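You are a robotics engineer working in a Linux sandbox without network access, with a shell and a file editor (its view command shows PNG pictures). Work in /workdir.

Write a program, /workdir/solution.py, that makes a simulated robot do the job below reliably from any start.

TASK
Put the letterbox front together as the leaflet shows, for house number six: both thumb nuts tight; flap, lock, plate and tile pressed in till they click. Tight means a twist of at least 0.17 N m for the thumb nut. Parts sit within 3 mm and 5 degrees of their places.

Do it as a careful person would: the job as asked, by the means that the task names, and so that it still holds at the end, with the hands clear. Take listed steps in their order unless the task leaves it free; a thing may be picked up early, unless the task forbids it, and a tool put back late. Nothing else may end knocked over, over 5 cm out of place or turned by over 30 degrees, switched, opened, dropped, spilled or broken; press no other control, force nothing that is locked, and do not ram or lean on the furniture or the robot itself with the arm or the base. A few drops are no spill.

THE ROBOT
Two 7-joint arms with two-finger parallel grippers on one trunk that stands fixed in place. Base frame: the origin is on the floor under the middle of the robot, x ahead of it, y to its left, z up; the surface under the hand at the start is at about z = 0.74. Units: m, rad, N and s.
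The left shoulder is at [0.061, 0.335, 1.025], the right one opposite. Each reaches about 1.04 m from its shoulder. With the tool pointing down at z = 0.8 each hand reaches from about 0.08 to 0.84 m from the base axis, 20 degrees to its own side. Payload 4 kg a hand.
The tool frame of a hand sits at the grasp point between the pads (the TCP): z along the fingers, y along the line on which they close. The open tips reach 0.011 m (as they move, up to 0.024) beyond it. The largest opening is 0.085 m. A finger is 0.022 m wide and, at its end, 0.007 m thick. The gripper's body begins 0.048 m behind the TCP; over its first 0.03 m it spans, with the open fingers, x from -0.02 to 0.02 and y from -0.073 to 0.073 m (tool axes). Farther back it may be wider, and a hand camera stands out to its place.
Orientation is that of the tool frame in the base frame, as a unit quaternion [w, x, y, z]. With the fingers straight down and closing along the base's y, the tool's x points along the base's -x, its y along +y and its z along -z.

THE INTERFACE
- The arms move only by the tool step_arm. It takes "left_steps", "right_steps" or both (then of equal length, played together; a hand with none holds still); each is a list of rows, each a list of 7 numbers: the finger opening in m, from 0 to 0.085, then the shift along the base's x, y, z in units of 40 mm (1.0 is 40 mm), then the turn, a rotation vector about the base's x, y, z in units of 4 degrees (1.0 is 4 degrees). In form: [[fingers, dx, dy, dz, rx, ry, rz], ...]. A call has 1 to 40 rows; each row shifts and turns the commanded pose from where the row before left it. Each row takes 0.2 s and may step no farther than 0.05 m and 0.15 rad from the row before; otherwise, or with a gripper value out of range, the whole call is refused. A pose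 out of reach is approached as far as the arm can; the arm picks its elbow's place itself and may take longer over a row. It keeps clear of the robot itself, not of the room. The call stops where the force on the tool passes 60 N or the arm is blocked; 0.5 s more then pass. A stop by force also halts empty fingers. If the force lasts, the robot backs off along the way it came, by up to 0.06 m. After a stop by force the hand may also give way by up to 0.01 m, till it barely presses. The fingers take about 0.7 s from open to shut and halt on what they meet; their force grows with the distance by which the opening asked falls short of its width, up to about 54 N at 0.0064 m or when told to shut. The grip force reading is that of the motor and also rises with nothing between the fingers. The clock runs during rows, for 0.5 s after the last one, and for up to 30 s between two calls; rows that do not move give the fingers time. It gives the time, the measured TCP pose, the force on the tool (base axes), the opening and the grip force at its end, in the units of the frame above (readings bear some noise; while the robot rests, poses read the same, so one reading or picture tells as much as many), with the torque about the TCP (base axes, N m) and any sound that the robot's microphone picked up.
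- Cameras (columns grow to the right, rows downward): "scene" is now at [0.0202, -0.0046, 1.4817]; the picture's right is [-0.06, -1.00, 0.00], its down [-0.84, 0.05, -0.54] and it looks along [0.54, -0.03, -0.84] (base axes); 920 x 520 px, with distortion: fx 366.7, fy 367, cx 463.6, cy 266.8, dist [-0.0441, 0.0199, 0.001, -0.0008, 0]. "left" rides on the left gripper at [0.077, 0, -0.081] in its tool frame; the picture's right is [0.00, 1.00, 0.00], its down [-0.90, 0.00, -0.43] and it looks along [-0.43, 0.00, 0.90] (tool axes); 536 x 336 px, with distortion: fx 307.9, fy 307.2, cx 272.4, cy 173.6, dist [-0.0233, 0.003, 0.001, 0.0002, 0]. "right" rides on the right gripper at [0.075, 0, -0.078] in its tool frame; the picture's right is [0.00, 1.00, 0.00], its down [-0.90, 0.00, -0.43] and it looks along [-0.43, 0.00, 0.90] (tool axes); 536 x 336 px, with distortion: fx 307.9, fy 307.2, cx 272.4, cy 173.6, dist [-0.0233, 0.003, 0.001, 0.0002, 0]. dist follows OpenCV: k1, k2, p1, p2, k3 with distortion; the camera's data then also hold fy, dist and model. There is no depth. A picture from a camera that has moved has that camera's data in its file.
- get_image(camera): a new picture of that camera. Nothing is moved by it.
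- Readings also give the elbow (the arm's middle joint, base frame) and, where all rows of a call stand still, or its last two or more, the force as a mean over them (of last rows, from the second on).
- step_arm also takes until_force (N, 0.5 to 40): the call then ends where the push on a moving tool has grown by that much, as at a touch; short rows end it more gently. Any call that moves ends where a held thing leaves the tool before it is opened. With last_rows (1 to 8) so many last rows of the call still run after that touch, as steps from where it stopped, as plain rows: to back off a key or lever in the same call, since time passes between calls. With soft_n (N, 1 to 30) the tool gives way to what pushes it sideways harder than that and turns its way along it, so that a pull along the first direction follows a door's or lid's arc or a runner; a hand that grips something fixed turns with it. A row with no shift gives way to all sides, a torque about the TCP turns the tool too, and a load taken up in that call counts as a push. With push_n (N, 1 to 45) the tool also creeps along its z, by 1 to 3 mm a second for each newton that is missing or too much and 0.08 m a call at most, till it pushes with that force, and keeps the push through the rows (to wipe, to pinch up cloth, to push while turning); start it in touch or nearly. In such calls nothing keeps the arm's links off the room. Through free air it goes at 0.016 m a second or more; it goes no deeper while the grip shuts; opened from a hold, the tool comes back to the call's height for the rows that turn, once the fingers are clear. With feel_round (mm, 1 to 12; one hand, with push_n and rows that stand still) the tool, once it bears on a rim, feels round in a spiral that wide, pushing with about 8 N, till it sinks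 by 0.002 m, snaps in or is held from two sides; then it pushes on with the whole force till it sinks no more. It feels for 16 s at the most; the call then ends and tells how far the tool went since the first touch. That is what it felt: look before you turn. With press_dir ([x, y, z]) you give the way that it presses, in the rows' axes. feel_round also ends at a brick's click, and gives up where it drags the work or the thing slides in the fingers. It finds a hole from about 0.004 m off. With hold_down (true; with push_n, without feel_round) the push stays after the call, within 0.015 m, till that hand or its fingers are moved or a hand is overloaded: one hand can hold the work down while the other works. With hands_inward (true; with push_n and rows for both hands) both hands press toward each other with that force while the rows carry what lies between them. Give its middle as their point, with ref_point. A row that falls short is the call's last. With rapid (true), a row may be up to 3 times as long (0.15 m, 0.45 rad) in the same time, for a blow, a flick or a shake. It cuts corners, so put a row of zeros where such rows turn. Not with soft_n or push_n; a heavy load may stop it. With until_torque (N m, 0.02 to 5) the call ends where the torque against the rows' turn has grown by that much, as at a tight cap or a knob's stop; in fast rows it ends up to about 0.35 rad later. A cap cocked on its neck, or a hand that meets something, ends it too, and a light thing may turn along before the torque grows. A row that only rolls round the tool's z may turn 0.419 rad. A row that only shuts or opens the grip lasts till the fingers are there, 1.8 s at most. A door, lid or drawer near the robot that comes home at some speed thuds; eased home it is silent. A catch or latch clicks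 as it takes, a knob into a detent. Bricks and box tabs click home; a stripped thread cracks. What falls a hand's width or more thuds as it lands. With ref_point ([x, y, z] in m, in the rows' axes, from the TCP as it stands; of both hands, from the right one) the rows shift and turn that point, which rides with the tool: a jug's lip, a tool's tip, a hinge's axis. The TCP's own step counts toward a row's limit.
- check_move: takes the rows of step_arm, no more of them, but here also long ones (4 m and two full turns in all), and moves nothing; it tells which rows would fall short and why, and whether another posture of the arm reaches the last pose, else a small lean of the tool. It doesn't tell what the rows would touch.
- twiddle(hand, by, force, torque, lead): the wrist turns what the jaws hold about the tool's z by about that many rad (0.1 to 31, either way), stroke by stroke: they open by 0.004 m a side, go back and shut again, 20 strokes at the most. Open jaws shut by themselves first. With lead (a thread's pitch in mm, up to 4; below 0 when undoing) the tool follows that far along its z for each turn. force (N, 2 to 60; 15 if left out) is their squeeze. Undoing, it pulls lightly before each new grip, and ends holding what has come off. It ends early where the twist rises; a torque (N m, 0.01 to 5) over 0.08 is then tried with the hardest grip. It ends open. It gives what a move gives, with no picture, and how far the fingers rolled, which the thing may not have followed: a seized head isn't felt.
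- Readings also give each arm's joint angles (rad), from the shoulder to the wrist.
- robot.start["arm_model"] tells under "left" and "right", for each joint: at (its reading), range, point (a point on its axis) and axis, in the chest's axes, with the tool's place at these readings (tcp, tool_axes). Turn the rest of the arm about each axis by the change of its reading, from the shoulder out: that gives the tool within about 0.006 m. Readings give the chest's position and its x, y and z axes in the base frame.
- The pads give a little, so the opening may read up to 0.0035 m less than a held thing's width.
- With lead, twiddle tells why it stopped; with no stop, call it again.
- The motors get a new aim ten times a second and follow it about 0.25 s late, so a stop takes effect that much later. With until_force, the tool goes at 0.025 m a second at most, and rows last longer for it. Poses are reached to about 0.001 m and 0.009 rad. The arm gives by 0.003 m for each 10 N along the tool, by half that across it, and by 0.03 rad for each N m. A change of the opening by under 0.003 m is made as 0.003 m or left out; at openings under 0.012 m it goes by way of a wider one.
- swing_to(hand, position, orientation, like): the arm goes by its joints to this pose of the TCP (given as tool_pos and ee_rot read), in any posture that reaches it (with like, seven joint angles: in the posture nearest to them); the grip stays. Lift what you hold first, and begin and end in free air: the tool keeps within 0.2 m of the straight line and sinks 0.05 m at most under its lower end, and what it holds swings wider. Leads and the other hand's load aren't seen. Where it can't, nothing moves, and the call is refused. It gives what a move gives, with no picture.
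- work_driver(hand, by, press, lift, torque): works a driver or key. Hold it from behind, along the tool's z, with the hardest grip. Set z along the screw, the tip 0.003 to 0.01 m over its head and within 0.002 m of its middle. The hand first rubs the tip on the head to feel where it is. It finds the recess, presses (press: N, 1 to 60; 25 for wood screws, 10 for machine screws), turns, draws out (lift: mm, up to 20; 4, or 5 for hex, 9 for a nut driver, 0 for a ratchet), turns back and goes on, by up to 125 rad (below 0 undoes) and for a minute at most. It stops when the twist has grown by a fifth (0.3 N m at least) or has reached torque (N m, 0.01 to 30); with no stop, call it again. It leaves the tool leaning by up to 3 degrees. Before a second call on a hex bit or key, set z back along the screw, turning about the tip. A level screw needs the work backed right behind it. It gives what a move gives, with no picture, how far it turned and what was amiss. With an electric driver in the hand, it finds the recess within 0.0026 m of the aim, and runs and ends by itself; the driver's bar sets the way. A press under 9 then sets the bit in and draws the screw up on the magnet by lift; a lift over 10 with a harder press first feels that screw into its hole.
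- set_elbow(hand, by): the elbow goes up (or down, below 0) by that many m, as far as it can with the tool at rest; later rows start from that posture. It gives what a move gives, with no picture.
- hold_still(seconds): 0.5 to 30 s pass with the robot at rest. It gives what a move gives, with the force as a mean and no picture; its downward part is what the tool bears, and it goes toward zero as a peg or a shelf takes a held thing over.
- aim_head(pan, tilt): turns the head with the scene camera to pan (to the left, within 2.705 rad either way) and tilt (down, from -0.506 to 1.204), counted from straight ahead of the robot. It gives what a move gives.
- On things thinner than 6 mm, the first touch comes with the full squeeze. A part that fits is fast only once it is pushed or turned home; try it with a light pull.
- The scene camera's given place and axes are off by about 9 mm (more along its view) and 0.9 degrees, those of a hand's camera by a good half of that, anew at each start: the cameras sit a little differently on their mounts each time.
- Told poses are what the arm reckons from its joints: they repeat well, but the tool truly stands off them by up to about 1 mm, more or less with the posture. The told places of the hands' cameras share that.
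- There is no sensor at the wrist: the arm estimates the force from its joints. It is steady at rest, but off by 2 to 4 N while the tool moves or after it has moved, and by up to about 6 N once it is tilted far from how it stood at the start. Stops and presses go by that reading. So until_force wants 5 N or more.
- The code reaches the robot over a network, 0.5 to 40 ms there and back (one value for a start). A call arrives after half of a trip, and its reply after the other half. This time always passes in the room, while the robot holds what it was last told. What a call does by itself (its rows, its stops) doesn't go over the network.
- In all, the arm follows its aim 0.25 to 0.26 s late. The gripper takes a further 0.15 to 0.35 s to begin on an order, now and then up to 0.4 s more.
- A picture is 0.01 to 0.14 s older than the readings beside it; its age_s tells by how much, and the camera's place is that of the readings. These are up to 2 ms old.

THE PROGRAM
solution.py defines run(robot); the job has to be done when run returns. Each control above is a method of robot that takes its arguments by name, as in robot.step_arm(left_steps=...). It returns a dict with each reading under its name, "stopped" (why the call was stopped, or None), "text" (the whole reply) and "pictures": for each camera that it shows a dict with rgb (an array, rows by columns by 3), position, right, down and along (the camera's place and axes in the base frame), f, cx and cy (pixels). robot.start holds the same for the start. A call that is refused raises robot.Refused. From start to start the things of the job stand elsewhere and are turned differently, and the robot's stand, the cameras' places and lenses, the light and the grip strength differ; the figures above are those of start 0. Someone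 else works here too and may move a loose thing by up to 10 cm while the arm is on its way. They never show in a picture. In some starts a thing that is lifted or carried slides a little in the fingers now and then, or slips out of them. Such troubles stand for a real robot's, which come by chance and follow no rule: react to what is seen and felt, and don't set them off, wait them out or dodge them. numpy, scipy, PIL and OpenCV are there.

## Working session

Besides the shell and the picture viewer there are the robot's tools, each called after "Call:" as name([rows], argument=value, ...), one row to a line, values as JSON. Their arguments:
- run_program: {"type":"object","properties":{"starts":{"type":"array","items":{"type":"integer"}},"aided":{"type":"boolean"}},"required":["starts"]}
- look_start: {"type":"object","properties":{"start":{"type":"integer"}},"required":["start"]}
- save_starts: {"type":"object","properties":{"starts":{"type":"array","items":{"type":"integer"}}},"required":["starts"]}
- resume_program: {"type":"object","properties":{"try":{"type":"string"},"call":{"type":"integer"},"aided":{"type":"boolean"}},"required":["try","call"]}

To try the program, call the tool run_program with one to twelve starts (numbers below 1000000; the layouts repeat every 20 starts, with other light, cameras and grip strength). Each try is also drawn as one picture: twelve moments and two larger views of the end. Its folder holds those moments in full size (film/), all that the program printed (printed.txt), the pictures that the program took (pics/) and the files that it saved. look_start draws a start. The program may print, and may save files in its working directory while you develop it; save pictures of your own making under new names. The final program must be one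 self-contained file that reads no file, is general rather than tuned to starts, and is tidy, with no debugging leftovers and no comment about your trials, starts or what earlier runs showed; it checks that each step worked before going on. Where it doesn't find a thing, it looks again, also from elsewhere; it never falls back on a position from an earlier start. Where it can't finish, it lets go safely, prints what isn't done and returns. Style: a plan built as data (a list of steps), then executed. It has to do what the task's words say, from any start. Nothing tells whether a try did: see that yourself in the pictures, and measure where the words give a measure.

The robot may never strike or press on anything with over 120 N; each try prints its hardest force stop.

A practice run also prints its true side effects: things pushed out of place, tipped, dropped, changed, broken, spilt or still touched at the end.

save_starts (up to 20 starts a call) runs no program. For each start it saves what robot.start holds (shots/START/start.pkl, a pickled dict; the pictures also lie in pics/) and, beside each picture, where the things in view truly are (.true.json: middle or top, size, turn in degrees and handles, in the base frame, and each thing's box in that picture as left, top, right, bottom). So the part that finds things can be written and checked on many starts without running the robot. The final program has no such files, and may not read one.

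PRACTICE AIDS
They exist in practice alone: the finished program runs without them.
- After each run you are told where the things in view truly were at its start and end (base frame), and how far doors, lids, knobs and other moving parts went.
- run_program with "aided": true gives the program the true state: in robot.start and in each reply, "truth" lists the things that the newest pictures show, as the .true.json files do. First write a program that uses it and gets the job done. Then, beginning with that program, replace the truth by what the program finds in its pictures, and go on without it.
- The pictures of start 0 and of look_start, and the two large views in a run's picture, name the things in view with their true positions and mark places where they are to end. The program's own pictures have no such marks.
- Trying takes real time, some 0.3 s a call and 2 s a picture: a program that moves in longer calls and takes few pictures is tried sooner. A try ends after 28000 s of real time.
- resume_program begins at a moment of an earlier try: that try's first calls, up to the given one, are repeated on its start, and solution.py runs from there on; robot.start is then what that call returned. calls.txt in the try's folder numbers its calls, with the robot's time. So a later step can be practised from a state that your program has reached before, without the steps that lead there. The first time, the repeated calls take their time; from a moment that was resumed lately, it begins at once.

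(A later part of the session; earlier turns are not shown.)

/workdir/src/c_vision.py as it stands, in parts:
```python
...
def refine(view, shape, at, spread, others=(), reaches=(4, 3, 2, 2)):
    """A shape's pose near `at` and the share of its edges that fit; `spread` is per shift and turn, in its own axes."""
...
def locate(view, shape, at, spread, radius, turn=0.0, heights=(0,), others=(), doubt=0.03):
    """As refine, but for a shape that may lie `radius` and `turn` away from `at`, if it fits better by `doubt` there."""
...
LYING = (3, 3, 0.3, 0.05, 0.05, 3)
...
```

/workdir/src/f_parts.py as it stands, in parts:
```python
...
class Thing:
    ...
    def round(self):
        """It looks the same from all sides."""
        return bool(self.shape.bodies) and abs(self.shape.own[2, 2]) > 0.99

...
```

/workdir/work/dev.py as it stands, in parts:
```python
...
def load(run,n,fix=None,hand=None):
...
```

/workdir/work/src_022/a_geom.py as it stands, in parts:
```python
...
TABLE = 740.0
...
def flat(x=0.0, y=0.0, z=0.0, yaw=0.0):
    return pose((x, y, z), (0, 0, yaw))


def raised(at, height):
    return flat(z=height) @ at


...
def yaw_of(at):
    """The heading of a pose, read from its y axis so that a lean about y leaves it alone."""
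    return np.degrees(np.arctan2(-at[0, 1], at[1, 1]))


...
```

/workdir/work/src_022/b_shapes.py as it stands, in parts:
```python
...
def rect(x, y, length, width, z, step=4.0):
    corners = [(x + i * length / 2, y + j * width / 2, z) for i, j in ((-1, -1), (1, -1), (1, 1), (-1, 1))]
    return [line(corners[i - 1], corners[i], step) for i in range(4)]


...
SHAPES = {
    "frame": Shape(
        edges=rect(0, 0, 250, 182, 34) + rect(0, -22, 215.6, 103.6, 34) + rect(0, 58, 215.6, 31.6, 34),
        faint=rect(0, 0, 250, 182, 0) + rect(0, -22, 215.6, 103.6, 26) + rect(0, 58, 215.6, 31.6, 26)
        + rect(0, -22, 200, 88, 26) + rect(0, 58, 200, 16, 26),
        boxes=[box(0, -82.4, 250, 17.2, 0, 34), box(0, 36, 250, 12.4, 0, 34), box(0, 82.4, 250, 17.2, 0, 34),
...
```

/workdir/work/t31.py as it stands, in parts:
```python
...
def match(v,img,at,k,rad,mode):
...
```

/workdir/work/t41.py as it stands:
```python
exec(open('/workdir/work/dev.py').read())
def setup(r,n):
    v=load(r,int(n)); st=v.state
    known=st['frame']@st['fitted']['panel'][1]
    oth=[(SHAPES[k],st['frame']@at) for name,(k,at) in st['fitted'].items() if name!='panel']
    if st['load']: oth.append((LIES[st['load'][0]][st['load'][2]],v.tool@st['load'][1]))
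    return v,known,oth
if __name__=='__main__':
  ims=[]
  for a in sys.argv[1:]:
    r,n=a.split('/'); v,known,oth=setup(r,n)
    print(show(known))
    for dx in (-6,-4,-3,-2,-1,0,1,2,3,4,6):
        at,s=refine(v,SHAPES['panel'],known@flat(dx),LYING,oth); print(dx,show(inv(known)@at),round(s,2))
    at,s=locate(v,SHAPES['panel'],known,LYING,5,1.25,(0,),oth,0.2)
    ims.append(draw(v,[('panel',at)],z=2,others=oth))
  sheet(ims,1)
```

View /workdir/work/a.png

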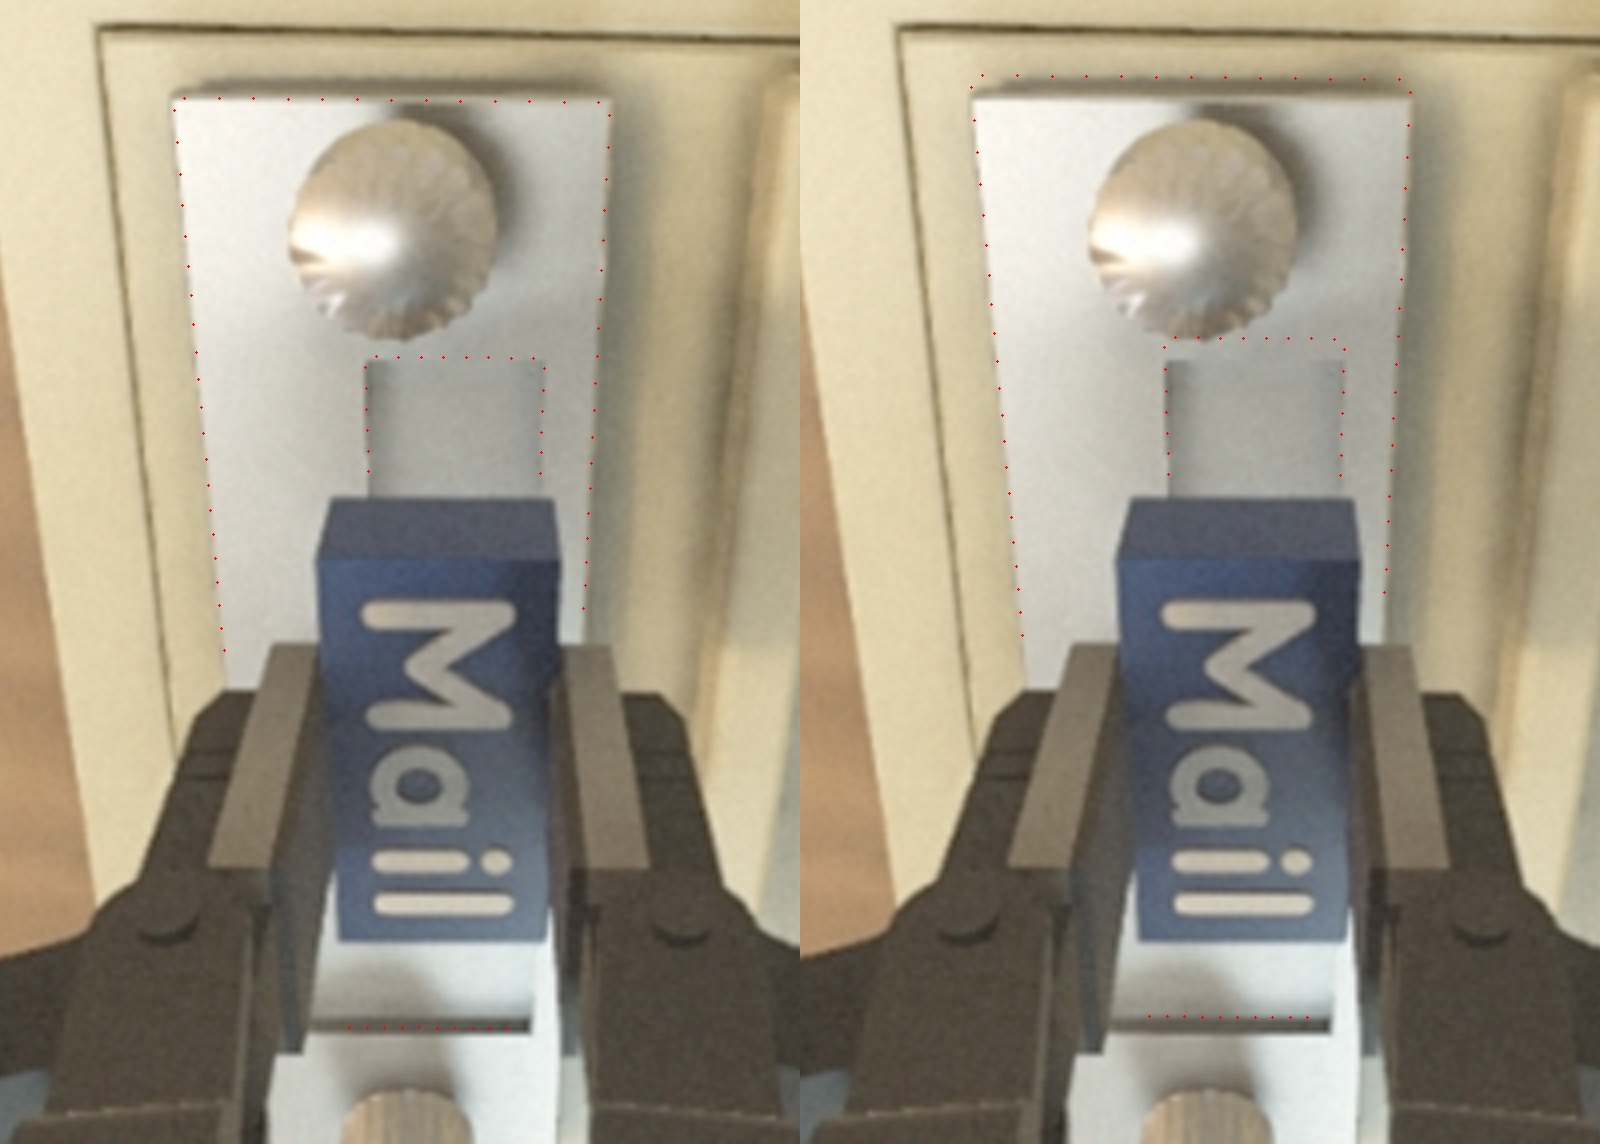

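```bash
cd /workdir; cat > work/baseset.py <<'E'
exec(open('/workdir/work/t41.py').read().split("if __name__")[0])
import re
out=[]
for run in sorted(glob.glob('/workdir/runs/02[0-3]_start*')):
    n=None; step=None
    for l in open(run+'/log.txt'):
        m=re.match(r'  \[(\d+)\] picture',l)
        if m: n=int(m.group(1))
        if l.startswith('# STEP'): step=l[7:].strip()
        if l.startswith('# base panel'):
            r=os.path.basename(run)
            try: v,known,oth=setup(r,n)
            except Exception as e: continue
            t={x['name']:x for x in v.truth}
            if 'face panel' not in t or 'letterbox frame' not in t: continue
            p=t['face panel']; f=t['letterbox frame']
            if abs(p['centre'][2]-0.780)>0.0015: continue
            out.append((r,n,step,np.array(p['centre'])*1000,np.array(f['centre'])*1000,[float(x) for x in re.findall(r'-?\d+\.\d+',l)]))
pickle.dump(out,open('/workdir/work/bases.pkl','wb')); print(len(out)); print(p)
E
python3 work/baseset.py
```

```text
645
{'name': 'face panel', 'centre': [0.431, -0.036, 0.78], 'size': [0.202, 0.056, 0.008], 'yaw': 70.0, 'tilt': 0, 'foot_top_z': [0.776, 0.784]}
```

```bash
cd /workdir; cat > work/t43.py <<'E'
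exec(open('/workdir/work/t41.py').read().split("if __name__")[0])
from multiprocessing import Pool
cv2.setNumThreads(1)
D=pickle.load(open('/workdir/work/bases.pkl','rb'))
P0=SHAPES['panel']
def pockets():
    return None
VAR={'cur':(P0,0.2),'cur03':(P0,0.03),
 'bottom':(replace(P0,edges=P0.edges+rect(0,0,201.4,55.4,0),faint=[]),0.03),
 }
exec(open('/workdir/work/t43v.py').read())
def job(i):
    r,n,step,p,f,log=D[i]
    v,known,oth=setup(r,n)
    true=flat(*p[:2],775,yaw_of(known))
    shift=true@inv(known)
    res={}
    for name in sys.argv[1].split(','):
        es=[]
        for dx in (-3,0,3):
            start=true@flat(dx,0.5)
            o=[(s,a if (v.state['load'] and k==len(oth)-1) else start@inv(known)@a) for k,(s,a) in enumerate(oth)]
            V=VAR[name]
            if callable(V): at,s=V(v,start,o,start@inv(known)@v.state['frame'])
            else: at,s=locate(v,V[0],start,LYING,5,1.25,(0,),o,V[1])
            es.append(((inv(true)@at)[0,3],(inv(true)@at)[1,3],s))
        res[name]=es
    return res
idx=list(range(0,len(D),int(sys.argv[2])))
with Pool(2) as pool: R=pool.map(job,idx)
for name in R[0]:
    E=np.array([r[name] for r in R]); ex=E[...,0]
    print(name,'n',len(E),'>2mm',(np.abs(ex)>2).mean(0).round(3),'>3.5',(np.abs(ex)>3.5).mean(0).round(3),'med',np.median(np.abs(ex)).round(2),'y',np.median(np.abs(E[...,1])).round(2),'share',np.percentile(E[...,2],(2,10,50)).round(2))
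pickle.dump((idx,R),open('/workdir/work/t43.pkl','wb'))
E
echo "" > work/t43v.py; time python3 work/t43.py cur,cur03,bottom 2
```

```text
cur n 323 >2mm [0.28 0.04 0.15] >3.5 [0.06 0.   0.03] med 0.81 y 0.6 share [0.45 0.55 0.72]
cur03 n 323 >2mm [0.1  0.07 0.07] >3.5 [0.04 0.01 0.01] med 0.78 y 0.61 share [0.5  0.56 0.73]
bottom n 323 >2mm [0.1  0.07 0.07] >3.5 [0.04 0.01 0.01] med 0.78 y 0.61 share [0.5  0.56 0.73]
real	1m8.338s
user	2m12.755s
sys	0m1.391s
```

```bash
cd /workdir; cat > work/t43v.py <<'E'
def nohatch(shape,doubt):
    def f(v,start,o,frame):
        o=[(s,raised(a,-1.2) if s is SHAPES['hatch'] else a) for s,a in o]
        return locate(v,shape,start,LYING,5,1.25,(0,),o,doubt)
    return f
B=replace(P0,edges=P0.edges+rect(0,0,201.4,55.4,0),faint=[])
VAR['b']=nohatch(B,0.03)
ends=[e for e in rect(0,0,201.4,55.4,0,2)[0::2]]
VAR['bends']=nohatch(replace(P0,edges=P0.edges+ends,faint=rect(0,0,201.4,55.4,0)[1::2]),0.03)
# pockets with floors
def slab(x0,x1,y0,y1,lo=0,hi=8): return [(x0,y0,lo),(x1,y1,hi)]
L,W=100.7,27.7
boxes=[slab(-L,L,-W,W,0,5),slab(-L,-66.4,-W,W),slab(-15.6,28.6,-W,W),slab(63.4,L,-W,W),slab(-67,-15,-W,-4.4),slab(-67,-15,20.4,W),slab(28,64,-W,-22.4),slab(28,64,22.4,W)]
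F=replace(P0,edges=P0.edges+rect(0,0,201.4,55.4,0)+rect(-41,8,50.8,24.8,5,3)+rect(46,0,34.8,44.8,5,3),faint=[],boxes=boxes)
VAR['floors']=nohatch(F,0.03)
E
time python3 work/t43.py b,bends,floors 2
```

```text
b n 323 >2mm [0.12 0.07 0.1 ] >3.5 [0.03 0.01 0.03] med 0.81 y 0.59 share [0.48 0.57 0.72]
bends n 323 >2mm [0.11 0.09 0.13] >3.5 [0.03 0.01 0.03] med 0.83 y 0.62 share [0.5  0.56 0.73]
floors n 323 >2mm [0.13 0.09 0.13] >3.5 [0.04 0.01 0.03] med 0.79 y 0.59 share [0.46 0.55 0.69]
real	1m15.310s
user	2m27.440s
sys	0m1.387s
```

```bash
cd /workdir; cat >> work/t43v.py <<'E'
def fr(v,start,o,frame):
    oo=o+[(SHAPES['panel'],start)]
    f,s=locate(v,SHAPES['frame'],frame,LYING,5,1.25,(0,),oo,0.03)
    return f@inv(frame)@start,s
VAR['frame']=fr
E
time python3 work/t43.py cur03,frame 2; cat > work/t44.py <<'E'
import pickle,numpy as np
D=pickle.load(open('/workdir/work/bases.pkl','rb')); idx,R=pickle.load(open('/workdir/work/t43.pkl','rb'))
import sys
for i,r in zip(idx,R):
    e=np.array(r[sys.argv[1]])
    if (np.abs(e[:,0])>2).any(): print(D[i][0],D[i][1],D[i][2],' | '.join(f"{k} {np.array(v)[:,0].round(1)} {np.array(v)[:,2].round(2)}" for k,v in r.items()))
E
python3 work/t44.py cur03 | cut -c1-170
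```

```text
cur03 n 323 >2mm [0.1  0.07 0.07] >3.5 [0.04 0.01 0.01] med 0.78 y 0.61 share [0.5  0.56 0.73]
frame n 323 >2mm [0.25 0.16 0.26] >3.5 [0.05 0.02 0.03] med 1.07 y 0.69 share [0.82 0.92 1.  ]
020_start50 212 lock cur03 [2.  1.9 2. ] [0.56 0.64 0.58] | frame [-1.  -0.6  2.7] [1. 1. 1.]
020_start52 285 plate cur03 [-7.3  1.7  1.7] [0.66 0.68 0.69] | frame [1.  1.  1.1] [0.95 0.95 0.99]
020_start52 363 tile cur03 [-3.8 -1.2  2.1] [0.8  0.86 0.86] | frame [1.7 1.6 1.7] [0.96 1.   1.  ]
020_start56 365 lock cur03 [1.3 3.4 1.3] [0.63 0.65 0.63] | frame [4.  3.  3.6] [0.79 0.89 0.88]
020_start56 437 plate cur03 [-7.1  1.2  2.8] [0.68 0.67 0.63] | frame [1.5 1.6 1.6] [0.99 0.96 0.99]
020_start56 518 tile cur03 [-3.   1.7  1.6] [0.82 0.86 0.89] | frame [1.3 1.4 1.4] [1. 1. 1.]
020_start57 300 tile cur03 [2.1 2.1 2.1] [0.6  0.57 0.55] | frame [-2.8  4.4  3.8] [0.89 0.97 0.99]
020_start59 465 tile cur03 [-5.6 -1.2  7.9] [0.62 0.68 0.7 ] | frame [-2.6 -2.1  1.4] [0.91 0.97 0.87]
020_start59 498 tile cur03 [-5.2 -0.5 -0.4] [0.82 0.83 0.82] | frame [-1.8 -1.8 -1.8] [0.93 1.   1.  ]
021_start40 391 left nut cur03 [1.6 2.5 1.6] [0.57 0.53 0.56] | frame [0.2 0.2 0.2] [0.97 1.   1.  ]
021_start51 134 left nut cur03 [1.9 3.  1.9] [0.6  0.61 0.62] | frame [0.1 0.1 0.1] [0.9  0.99 1.  ]
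021_start51 243 lock cur03 [-2.5 -2.3  2.8] [0.61 0.62 0.51] | frame [-3.5 -3.3 -3.3] [1.   1.   0.93]
021_start51 390 tile cur03 [-2.6  0.2  0.1] [0.8  0.88 0.89] | frame [-3.7 -3.7 -3.7] [0.96 0.99 0.97]
021_start58 378 lock cur03 [-3.5 -3.5  3.4] [0.43 0.43 0.49] | frame [-6.8 -3.9  5.5] [0.91 0.94 0.96]
021_start58 526 tile cur03 [1.6 0.6 5.6] [0.59 0.53 0.56] | frame [0.1 0.1 0.1] [0.97 1.   0.99]
022_start40 500 tile cur03 [-2.5  0.8  0.4] [0.79 0.78 0.78] | frame [0.1 0.2 0.2] [0.98 1.   0.99]
022_start42 373 right nut cur03 [-2. -2. -2.] [0.73 0.72 0.73] | frame [-1.5 -1.4 -1.5] [1. 1. 1.]
022_start42 407 lock cur03 [1.9 1.9 2.2] [0.51 0.48 0.46] | frame [-0.6  0.2  0.7] [1. 1. 1.]
022_start45 390 plate cur03 [-3.5 -0.1 -0.1] [0.8  0.81 0.82] | frame [-2.5 -2.5 -2.5] [1.   1.   0.98]
022_start45 397 plate cur03 [-8.4  0.2  0.2] [0.68 0.69 0.69] | frame [-2.2 -2.2 -2.2] [1. 1. 1.]
022_start46 368 left nut cur03 [-3.6 -0.9 -0.9] [0.82 0.88 0.85] | frame [ 0.4 -0.2  0.4] [0.73 0.82 0.57]
022_start46 451 lock cur03 [-2.7 -2.7 -2.7] [0.56 0.55 0.53] | frame [-3.1 -0.1  2.9] [1. 1. 1.]
022_start46 531 plate cur03 [-3.2 -3.2  0.3] [0.86 0.85 0.83] | frame [0.7 0.7 0.4] [0.99 0.97 0.96]
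022_start47 286 lock cur03 [1.6 1.8 2.1] [0.63 0.62 0.59] | frame [1.1 1.1 1.5] [1. 1. 1.]
022_start47 404 plate cur03 [-3.5  1.9  1.9] [0.81 0.8  0.81] | frame [0.4 0.4 0.4] [1. 1. 1.]
022_start47 440 tile cur03 [-3.6 -2.8 -0.4] [0.83 0.84 0.82] | frame [1.  0.9 1. ] [1. 1. 1.]
022_start48 452 plate cur03 [-3.  -3.   0.3] [0.83 0.86 0.82] | frame [-1.7 -1.7 -1.7] [1. 1. 1.]
022_start48 495 tile cur03 [-3.4  1.6  1.7] [0.68 0.78 0.76] | frame [-3.1 -0.1  2.9] [1. 1. 1.]
022_start48 522 tile cur03 [1.6 2.2 2.3] [0.58 0.61 0.62] | frame [-3.1 -0.1  2.9] [1. 1. 1.]
023_start52 583 plate cur03 [-8.2  0.1 -0. ] [0.65 0.61 0.58] | frame [0.6 0.6 0.6] [0.98 0.99 0.98]
023_start52 603 plate cur03 [-3.3 -3.3 -0.2] [0.92 0.91 0.75] | frame [0.5 0.5 0.5] [0.99 1.   0.99]
023_start52 610 plate cur03 [-3.4 -3.4  6.5] [0.65 0.65 0.53] | frame [0.7 0.7 0.7] [0.98 0.99 0.98]
023_start52 642 tile cur03 [2.2 2.2 2.3] [0.74 0.74 0.75] | frame [-2.9  0.1  3.1] [1. 1. 1.]
023_start52 648 tile cur03 [-1.2 -1.1  3.2] [0.52 0.49 0.56] | frame [-8.2  3.8  3.8] [0.97 1.   1.  ]
023_start52 667 tile cur03 [2.4 2.5 2.4] [0.93 0.93 0.88] | frame [2.9 2.9 3. ] [0.98 1.   1.  ]
023_start53 898 tile cur03 [2.8 2.9 2.5] [0.6  0.58 0.59] | frame [1.3 1.3 1.4] [0.99 1.   1.  ]
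023_start54 293 left nut cur03 [0.5 0.5 2.9] [0.79 0.56 0.58] | frame [-0.4 -0.4 -0.4] [1.   1.   0.97]
023_start54 379 lock cur03 [-2.3 -2.1  3.5] [0.55 0.57 0.53] | frame [-3.3 -0.3  2.7] [1. 1. 1.]
023_start55 829 plate cur03 [-4.   0.7  0.7] [0.65 0.66 0.67] | frame [-3.2 -0.2  2.8] [1. 1. 1.]
023_start56 414 lock cur03 [1.2 2.9 2.9] [0.62 0.66 0.65] | frame [2.3 2.1 2.6] [0.88 0.89 0.89]
023_start56 422 lock cur03 [-2.6  1.4  1.4] [0.71 0.73 0.75] | frame [1.1 1.1 1.1] [0.95 1.   1.  ]
023_start56 472 plate cur03 [-2.3  1.4  1.2] [0.67 0.69 0.75] | frame [1.  1.1 0.9] [1.   0.99 0.99]
023_start56 489 plate cur03 [-3.5  2.5  2.5] [0.78 0.85 0.84] | frame [1.  0.9 0.9] [1. 1. 1.]
023_start56 527 tile cur03 [-2.7  3.7  2.5] [0.84 0.88 0.88] | frame [1.3 1.4 1.4] [1. 1. 1.]
023_start57 1423 tile cur03 [-2.2 -0.4  1.7] [0.81 0.75 0.76] | frame [1.6 1.6 1.5] [0.97 0.99 0.95]
real	0m54.070s
user	1m44.971s
sys	0m1.388s
```

```bash
cd /workdir; python3 - <<'E'
s=open('work/t43.py').read()
s=s.replace("at,s=V(v,start,o,start@inv(known)@v.state['frame'])","at,s=V(v,start,o,start@inv(true)@flat(*f[:2],TABLE,yaw_of(v.state['frame'])))")
open('work/t43.py','w').write(s)
E
cat >> work/t43v.py <<'E'
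def two(reaches,spread):
    def f(v,start,o,frame):
        at,s=fr(v,start,o,frame)
        return refine(v,SHAPES['panel'],at,spread,[(sh,at@inv(start)@a if sh in (SHAPES['hatch'],SHAPES['flap'],SHAPES['nut'],SHAPES['lock']) and k<len(o)-bool(v.state['load']) else a) for k,(sh,a) in enumerate(o)],reaches)[0],s
    return f
VAR['two']=two((3,2,2),(1,1,0.3,.05,.05,1))
VAR['two4']=two((4,3,2,2),LYING)
E
time python3 work/t43.py frame,two,two4 2; python3 work/t44.py two | cut -c1-190
```

```text
frame n 323 >2mm [0.12 0.01 0.12] >3.5 [0.03 0.   0.01] med 0.52 y 0.51 share [0.81 0.92 0.99]
two n 323 >2mm [0.12 0.02 0.1 ] >3.5 [0.03 0.   0.01] med 0.64 y 0.49 share [0.81 0.92 0.99]
two4 n 323 >2mm [0.11 0.02 0.09] >3.5 [0.04 0.   0.03] med 0.71 y 0.55 share [0.81 0.92 0.99]
020_start50 262 plate frame [-3.4 -0.4  2.6] [1. 1. 1.] | two [-3.7  0.2  2.7] [1. 1. 1.] | two4 [-4.1  0.3  2.9] [1. 1. 1.]
020_start52 344 tile frame [-3.1 -0.1  2.9] [1. 1. 1.] | two [-3.  -0.1  1.4] [1. 1. 1.] | two4 [-3.   1.3  1.4] [1. 1. 1.]
020_start52 363 tile frame [1.7 1.7 1.7] [0.96 0.99 1.  ] | two [2.  2.  1.7] [0.96 0.99 1.  ] | two4 [2.1 2.1 1.7] [0.96 0.99 1.  ]
020_start53 365 plate frame [-1.5  1.5  4.5] [0.99 0.99 0.99] | two [-1.6  1.8  4.5] [0.99 0.99 0.99] | two4 [-1.6  1.8  4.6] [0.99 0.99 0.99]
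020_start54 268 plate frame [-3.1 -0.1  2.9] [1. 1. 1.] | two [-3.3 -0.4  2.9] [1. 1. 1.] | two4 [-3.3 -0.4  2.1] [1. 1. 1.]
020_start55 318 plate frame [-2.7  0.3  3.3] [1. 1. 1.] | two [-2.5  0.8  3.1] [1. 1. 1.] | two4 [-2.5  0.9  3.2] [1. 1. 1.]
020_start57 211 lock frame [-3.4 -0.4  2.5] [0.99 1.   1.  ] | two [-3.4 -0.6  2.7] [0.99 1.   1.  ] | two4 [-2.2 -0.6  2.3] [0.99 1.   1.  ]
020_start57 300 tile frame [-7.9  0.5  1.6] [0.9 1.  1. ] | two [-7.9  0.9  1.9] [0.9 1.  1. ] | two4 [-7.5  1.9  1.9] [0.9 1.  1. ]
021_start42 471 plate frame [-3.  0.  3.] [1. 1. 1.] | two [-3.3 -0.1  2.1] [1. 1. 1.] | two4 [-1.  -0.1  1.9] [1. 1. 1.]
021_start42 476 plate frame [-2.8  0.8  1. ] [1. 1. 1.] | two [-3.   0.1  0.1] [1. 1. 1.] | two4 [-3.  -0.1  0. ] [1. 1. 1.]
021_start42 508 tile frame [-2.9  0.1  3.1] [1. 1. 1.] | two [-3.   1.   1.7] [1. 1. 1.] | two4 [-3.  1.  1.] [1. 1. 1.]
021_start43 388 lock frame [-3.6 -3.3 -3.1] [0.9  0.87 0.86] | two [-3.1 -2.3 -2.2] [0.9  0.87 0.86] | two4 [-1.1 -1.  -0.9] [0.9  0.87 0.86]
021_start43 395 lock frame [-3.2 -1.  -1.7] [0.9  0.9  0.89] | two [-2.8 -1.  -1.9] [0.9  0.9  0.89] | two4 [-2.1 -1.  -2. ] [0.9  0.9  0.89]
021_start51 289 plate frame [-7.   0.3  3.3] [0.96 0.94 0.98] | two [-6.8  0.9  3. ] [0.96 0.94 0.98] | two4 [-6.8  1.   2.9] [0.96 0.94 0.98]
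021_start51 296 plate frame [-4.   2.5  2. ] [0.76 0.78 0.83] | two [-3.6  2.1  1.5] [0.76 0.78 0.83] | two4 [-3.7  2.   1.6] [0.76 0.78 0.83]
021_start51 327 tile frame [-2.8  0.2  4.6] [0.96 0.98 0.96] | two [-2.8  0.1  4.6] [0.96 0.98 0.96] | two4 [-2.2  1.   4.6] [0.96 0.98 0.96]
021_start58 378 lock frame [-6.8 -1.7  0.1] [0.94 0.91 0.98] | two [-6.6 -2.1  0.2] [0.94 0.91 0.98] | two4 [-6.1 -3.2  2.4] [0.94 0.91 0.98]
021_start58 484 plate frame [-3.   0.1  3. ] [0.95 0.89 0.91] | two [-3.5  0.5  2.5] [0.95 0.89 0.91] | two4 [-3.5  0.5  2.4] [0.95 0.89 0.91]
021_start58 490 plate frame [-3.4 -0.4  2.6] [0.82 0.83 0.8 ] | two [-3.3 -0.4  2.4] [0.82 0.83 0.8 ] | two4 [-3.8 -0.4  2.2] [0.82 0.83 0.8 ]
021_start58 519 tile frame [-2.8 -0.3 -0.3] [0.9  0.91 0.91] | two [-2.2  0.7  0.7] [0.9  0.91 0.91] | two4 [-2.1  0.8  0.8] [0.9  0.91 0.91]
022_start40 389 lock frame [-3.9  0.8  1.1] [0.99 1.   1.  ] | two [-4.3  1.4  1.5] [0.99 1.   1.  ] | two4 [-4.4  1.5  1.5] [0.99 1.   1.  ]
022_start42 407 lock frame [-2.8  0.2  3.2] [1. 1. 1.] | two [-2.7  0.6  2.6] [1. 1. 1.] | two4 [-2.7  0.8  0.8] [1. 1. 1.]
022_start42 455 plate frame [-2.6  0.4  3.4] [1. 1. 1.] | two [-2.9 -0.2  2.8] [1. 1. 1.] | two4 [-0.4 -0.3  2.8] [1. 1. 1.]
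022_start42 493 tile frame [-2.6  0.4  3.4] [1. 1. 1.] | two [-2.8  1.   2.6] [1. 1. 1.] | two4 [-3.5  1.   2.4] [1. 1. 1.]
022_start44 516 tile frame [-2.9  0.1  3.5] [0.98 1.   0.98] | two [-3.2  0.   3.9] [0.98 1.   0.98] | two4 [-3.2  0.   4.5] [0.98 1.   0.98]
022_start45 428 tile frame [-3.3 -0.3  2.7] [1. 1. 1.] | two [-2.9  0.5  2.1] [1. 1. 1.] | two4 [-2.8  0.6  0.6] [1. 1. 1.]
022_start46 451 lock frame [-3.1 -0.1  2.9] [1. 1. 1.] | two [-2.6 -0.4  3.1] [1. 1. 1.] | two4 [-2.2 -1.5  3.1] [1. 1. 1.]
022_start46 613 tile frame [-3.  0.  3.] [1. 1. 1.] | two [-2.5  0.5  2.9] [1. 1. 1.] | two4 [-2.5  0.6  4.6] [1. 1. 1.]
022_start46 620 tile frame [ 1.2 -0.1  2.9] [1. 1. 1.] | two [1.  0.1 2.7] [1. 1. 1.] | two4 [1.  0.2 2.1] [1. 1. 1.]
022_start48 398 lock frame [-1.1  0.1  5.2] [0.88 0.97 0.94] | two [-0.8  0.7  4.4] [0.88 0.97 0.94] | two4 [-1.6  1.   4.4] [0.88 0.97 0.94]
022_start48 495 tile frame [-3.1 -0.1  2.9] [1. 1. 1.] | two [-3.5  0.1  3.3] [1. 1. 1.] | two4 [-3.5  1.3  3.3] [1. 1. 1.]
022_start48 515 tile frame [-3.1 -0.1  2.9] [1.   0.99 0.99] | two [-2.8  0.2  2.7] [1.   0.99 0.99] | two4 [-2.7  0.3  1.8] [1.   0.99 0.99]
022_start48 522 tile frame [-3.1 -0.1  2.9] [1. 1. 1.] | two [-3.4  0.   3. ] [1. 1. 1.] | two4 [-3.4  0.   3. ] [1. 1. 1.]
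022_start48 538 tile frame [-0.8 -0.7  2.8] [1. 1. 1.] | two [-0.9 -0.9  2.4] [1. 1. 1.] | two4 [0.9 0.9 2.4] [1. 1. 1.]
022_start48 571 tile frame [-1.2 -1.2 -1.2] [1. 1. 1.] | two [-2.3 -0.6 -0.6] [1. 1. 1.] | two4 [-2.8 -0.6 -0.6] [1. 1. 1.]
023_start52 496 lock frame [-1.8  2.6  2.7] [0.97 0.99 1.  ] | two [-1.3  2.5  2.5] [0.97 0.99 1.  ] | two4 [-1.3  2.5  2.6] [0.97 0.99 1.  ]
023_start52 642 tile frame [-2.9  0.1 -1.1] [1. 1. 1.] | two [-3.1 -0.5 -1.3] [1. 1. 1.] | two4 [-3.1 -0.5 -1.3] [1. 1. 1.]
023_start52 648 tile frame [0.6 3.  2.8] [0.99 1.   1.  ] | two [0.4 3.  2.9] [0.99 1.   1.  ] | two4 [-0.4  3.   3. ] [0.99 1.   1.  ]
023_start53 898 tile frame [-6.7  1.4  1.5] [0.93 0.99 1.  ] | two [-6.7  2.3  2.3] [0.93 0.99 1.  ] | two4 [-6.8  2.6  2.6] [0.93 0.99 1.  ]
023_start54 379 lock frame [-3.4 -0.3  2.7] [1. 1. 1.] | two [-2.8 -1.6  3.3] [1. 1. 1.] | two4 [-2.3 -1.9  3.7] [1. 1. 1.]
023_start55 829 plate frame [-3.2 -0.2  2.8] [1. 1. 1.] | two [-3.9  0.   2.9] [1. 1. 1.] | two4 [-4.1  0.7  3.3] [1. 1. 1.]
023_start55 836 plate frame [-3.   0.9  1. ] [0.97 0.96 0.98] | two [-2.6  0.8  0.8] [0.97 0.96 0.98] | two4 [-2.4  0.8  0.8] [0.97 0.96 0.98]
023_start55 864 tile frame [-3.1 -0.1 -0.2] [1. 1. 1.] | two [-3.2  0.6  0.6] [1. 1. 1.] | two4 [-3.2  0.6  0.6] [1. 1. 1.]
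023_start56 414 lock frame [1.5 1.6 2.1] [0.89 0.86 0.86] | two [1.2 1.2 2.3] [0.89 0.86 0.86] | two4 [1.2 1.2 1.2] [0.89 0.86 0.86]
023_start57 1316 lock frame [-4.  -0.6  2.4] [1. 1. 1.] | two [-3.7 -0.8  2.6] [1. 1. 1.] | two4 [-1.4 -1.4  3.5] [1. 1. 1.]
023_start57 1375 plate frame [-1.  -0.7  5. ] [0.97 0.96 0.95] | two [-0.9 -0.9  4.9] [0.97 0.96 0.95] | two4 [-0.9 -0.9  4.9] [0.97 0.96 0.95]
real	1m34.418s
user	3m3.964s
sys	0m1.384s
```

```bash
cd /workdir; cat >> work/t43v.py <<'E'
def frd(d):
    def f(v,start,o,frame):
        oo=o+[(SHAPES['panel'],start)]
        f,s=locate(v,SHAPES['frame'],frame,LYING,5,1.25,(0,),oo,d)
        return f@inv(frame)@start,s
    return f
VAR['f03']=frd(.03);VAR['f08']=frd(.08);VAR['f2']=frd(.2)
E
sed -i 's/for dx in (-3,0,3)/for dx in (-3,-1,1,3)/' work/t43.py; python3 work/t43.py f03,f08,f2 2; cat work/ed.py; grep -n "base" src/*.py | cut -c1-170
```

```text
f03 n 323 >2mm [0.12 0.02 0.04 0.12] >3.5 [0.03 0.01 0.01 0.01] med 0.55 y 0.51 share [0.82 0.92 1.  ]
f08 n 323 >2mm [0.12 0.02 0.02 0.12] >3.5 [0.02 0.01 0.01 0.01] med 0.55 y 0.51 share [0.82 0.92 1.  ]
f2 n 323 >2mm [0.17 0.01 0.01 0.15] >3.5 [0.03 0.01 0.   0.01] med 0.57 y 0.51 share [0.82 0.91 1.  ]
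def _p(f): return '/workdir/'+(f if '/' in f else 'src/'+f+'.py')
def sub(f,a,b,n=1):
    f=_p(f); s=open(f).read(); assert s.count(a)>=1,(f,a); assert n==0 or s.count(a)==n,(f,a,s.count(a)); open(f,'w').write(s.replace(a,b))
def between(f,a,b,new):
    f=_p(f); s=open(f).read(); i=s.index(a); j=len(s) if b is None else s.index(b,i); open(f,'w').write(s[:i]+new+s[j:])
src/g_bench.py:28:        return self.place_of(step.base) @ step.seat
src/h_job.py:269:    def measure_base(self, view, base, radius=5):
src/h_job.py:270:        """Takes the frame's place anew from a picture: by the panel if that is the base, else by its own edges."""
src/h_job.py:271:        name = "panel" if base == "panel" else "frame"
src/h_job.py:274:        note("base", name, at, share)
src/h_job.py:291:        if step.base == "panel":
src/h_job.py:294:                self.measure_base(self.check_load(), step.base)
src/h_job.py:298:            self.measure_base(self.check_load(), step.base)
src/h_job.py:304:        self.measure_base(arm.look(), step.base)
src/h_job.py:368:            self.measure_base(self.vantage(self.seat_of(step), 110, ANY_WAY), step.base)
src/h_job.py:393:            self.measure_base(view, step.base)
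src/h_job.py:431:        height, yaws = (150, (0, 180)) if step.base != "panel" else (110, (90, 270) if step.kind == "lock" else ANY_WAY)
src/h_job.py:434:            self.measure_base(view, step.base, 16 if step.kind == "nut" else 5)
src/h_job.py:455:            self.measure_base(view, "frame", 16)
src/h_job.py:490:    base: str           # what carries it
```

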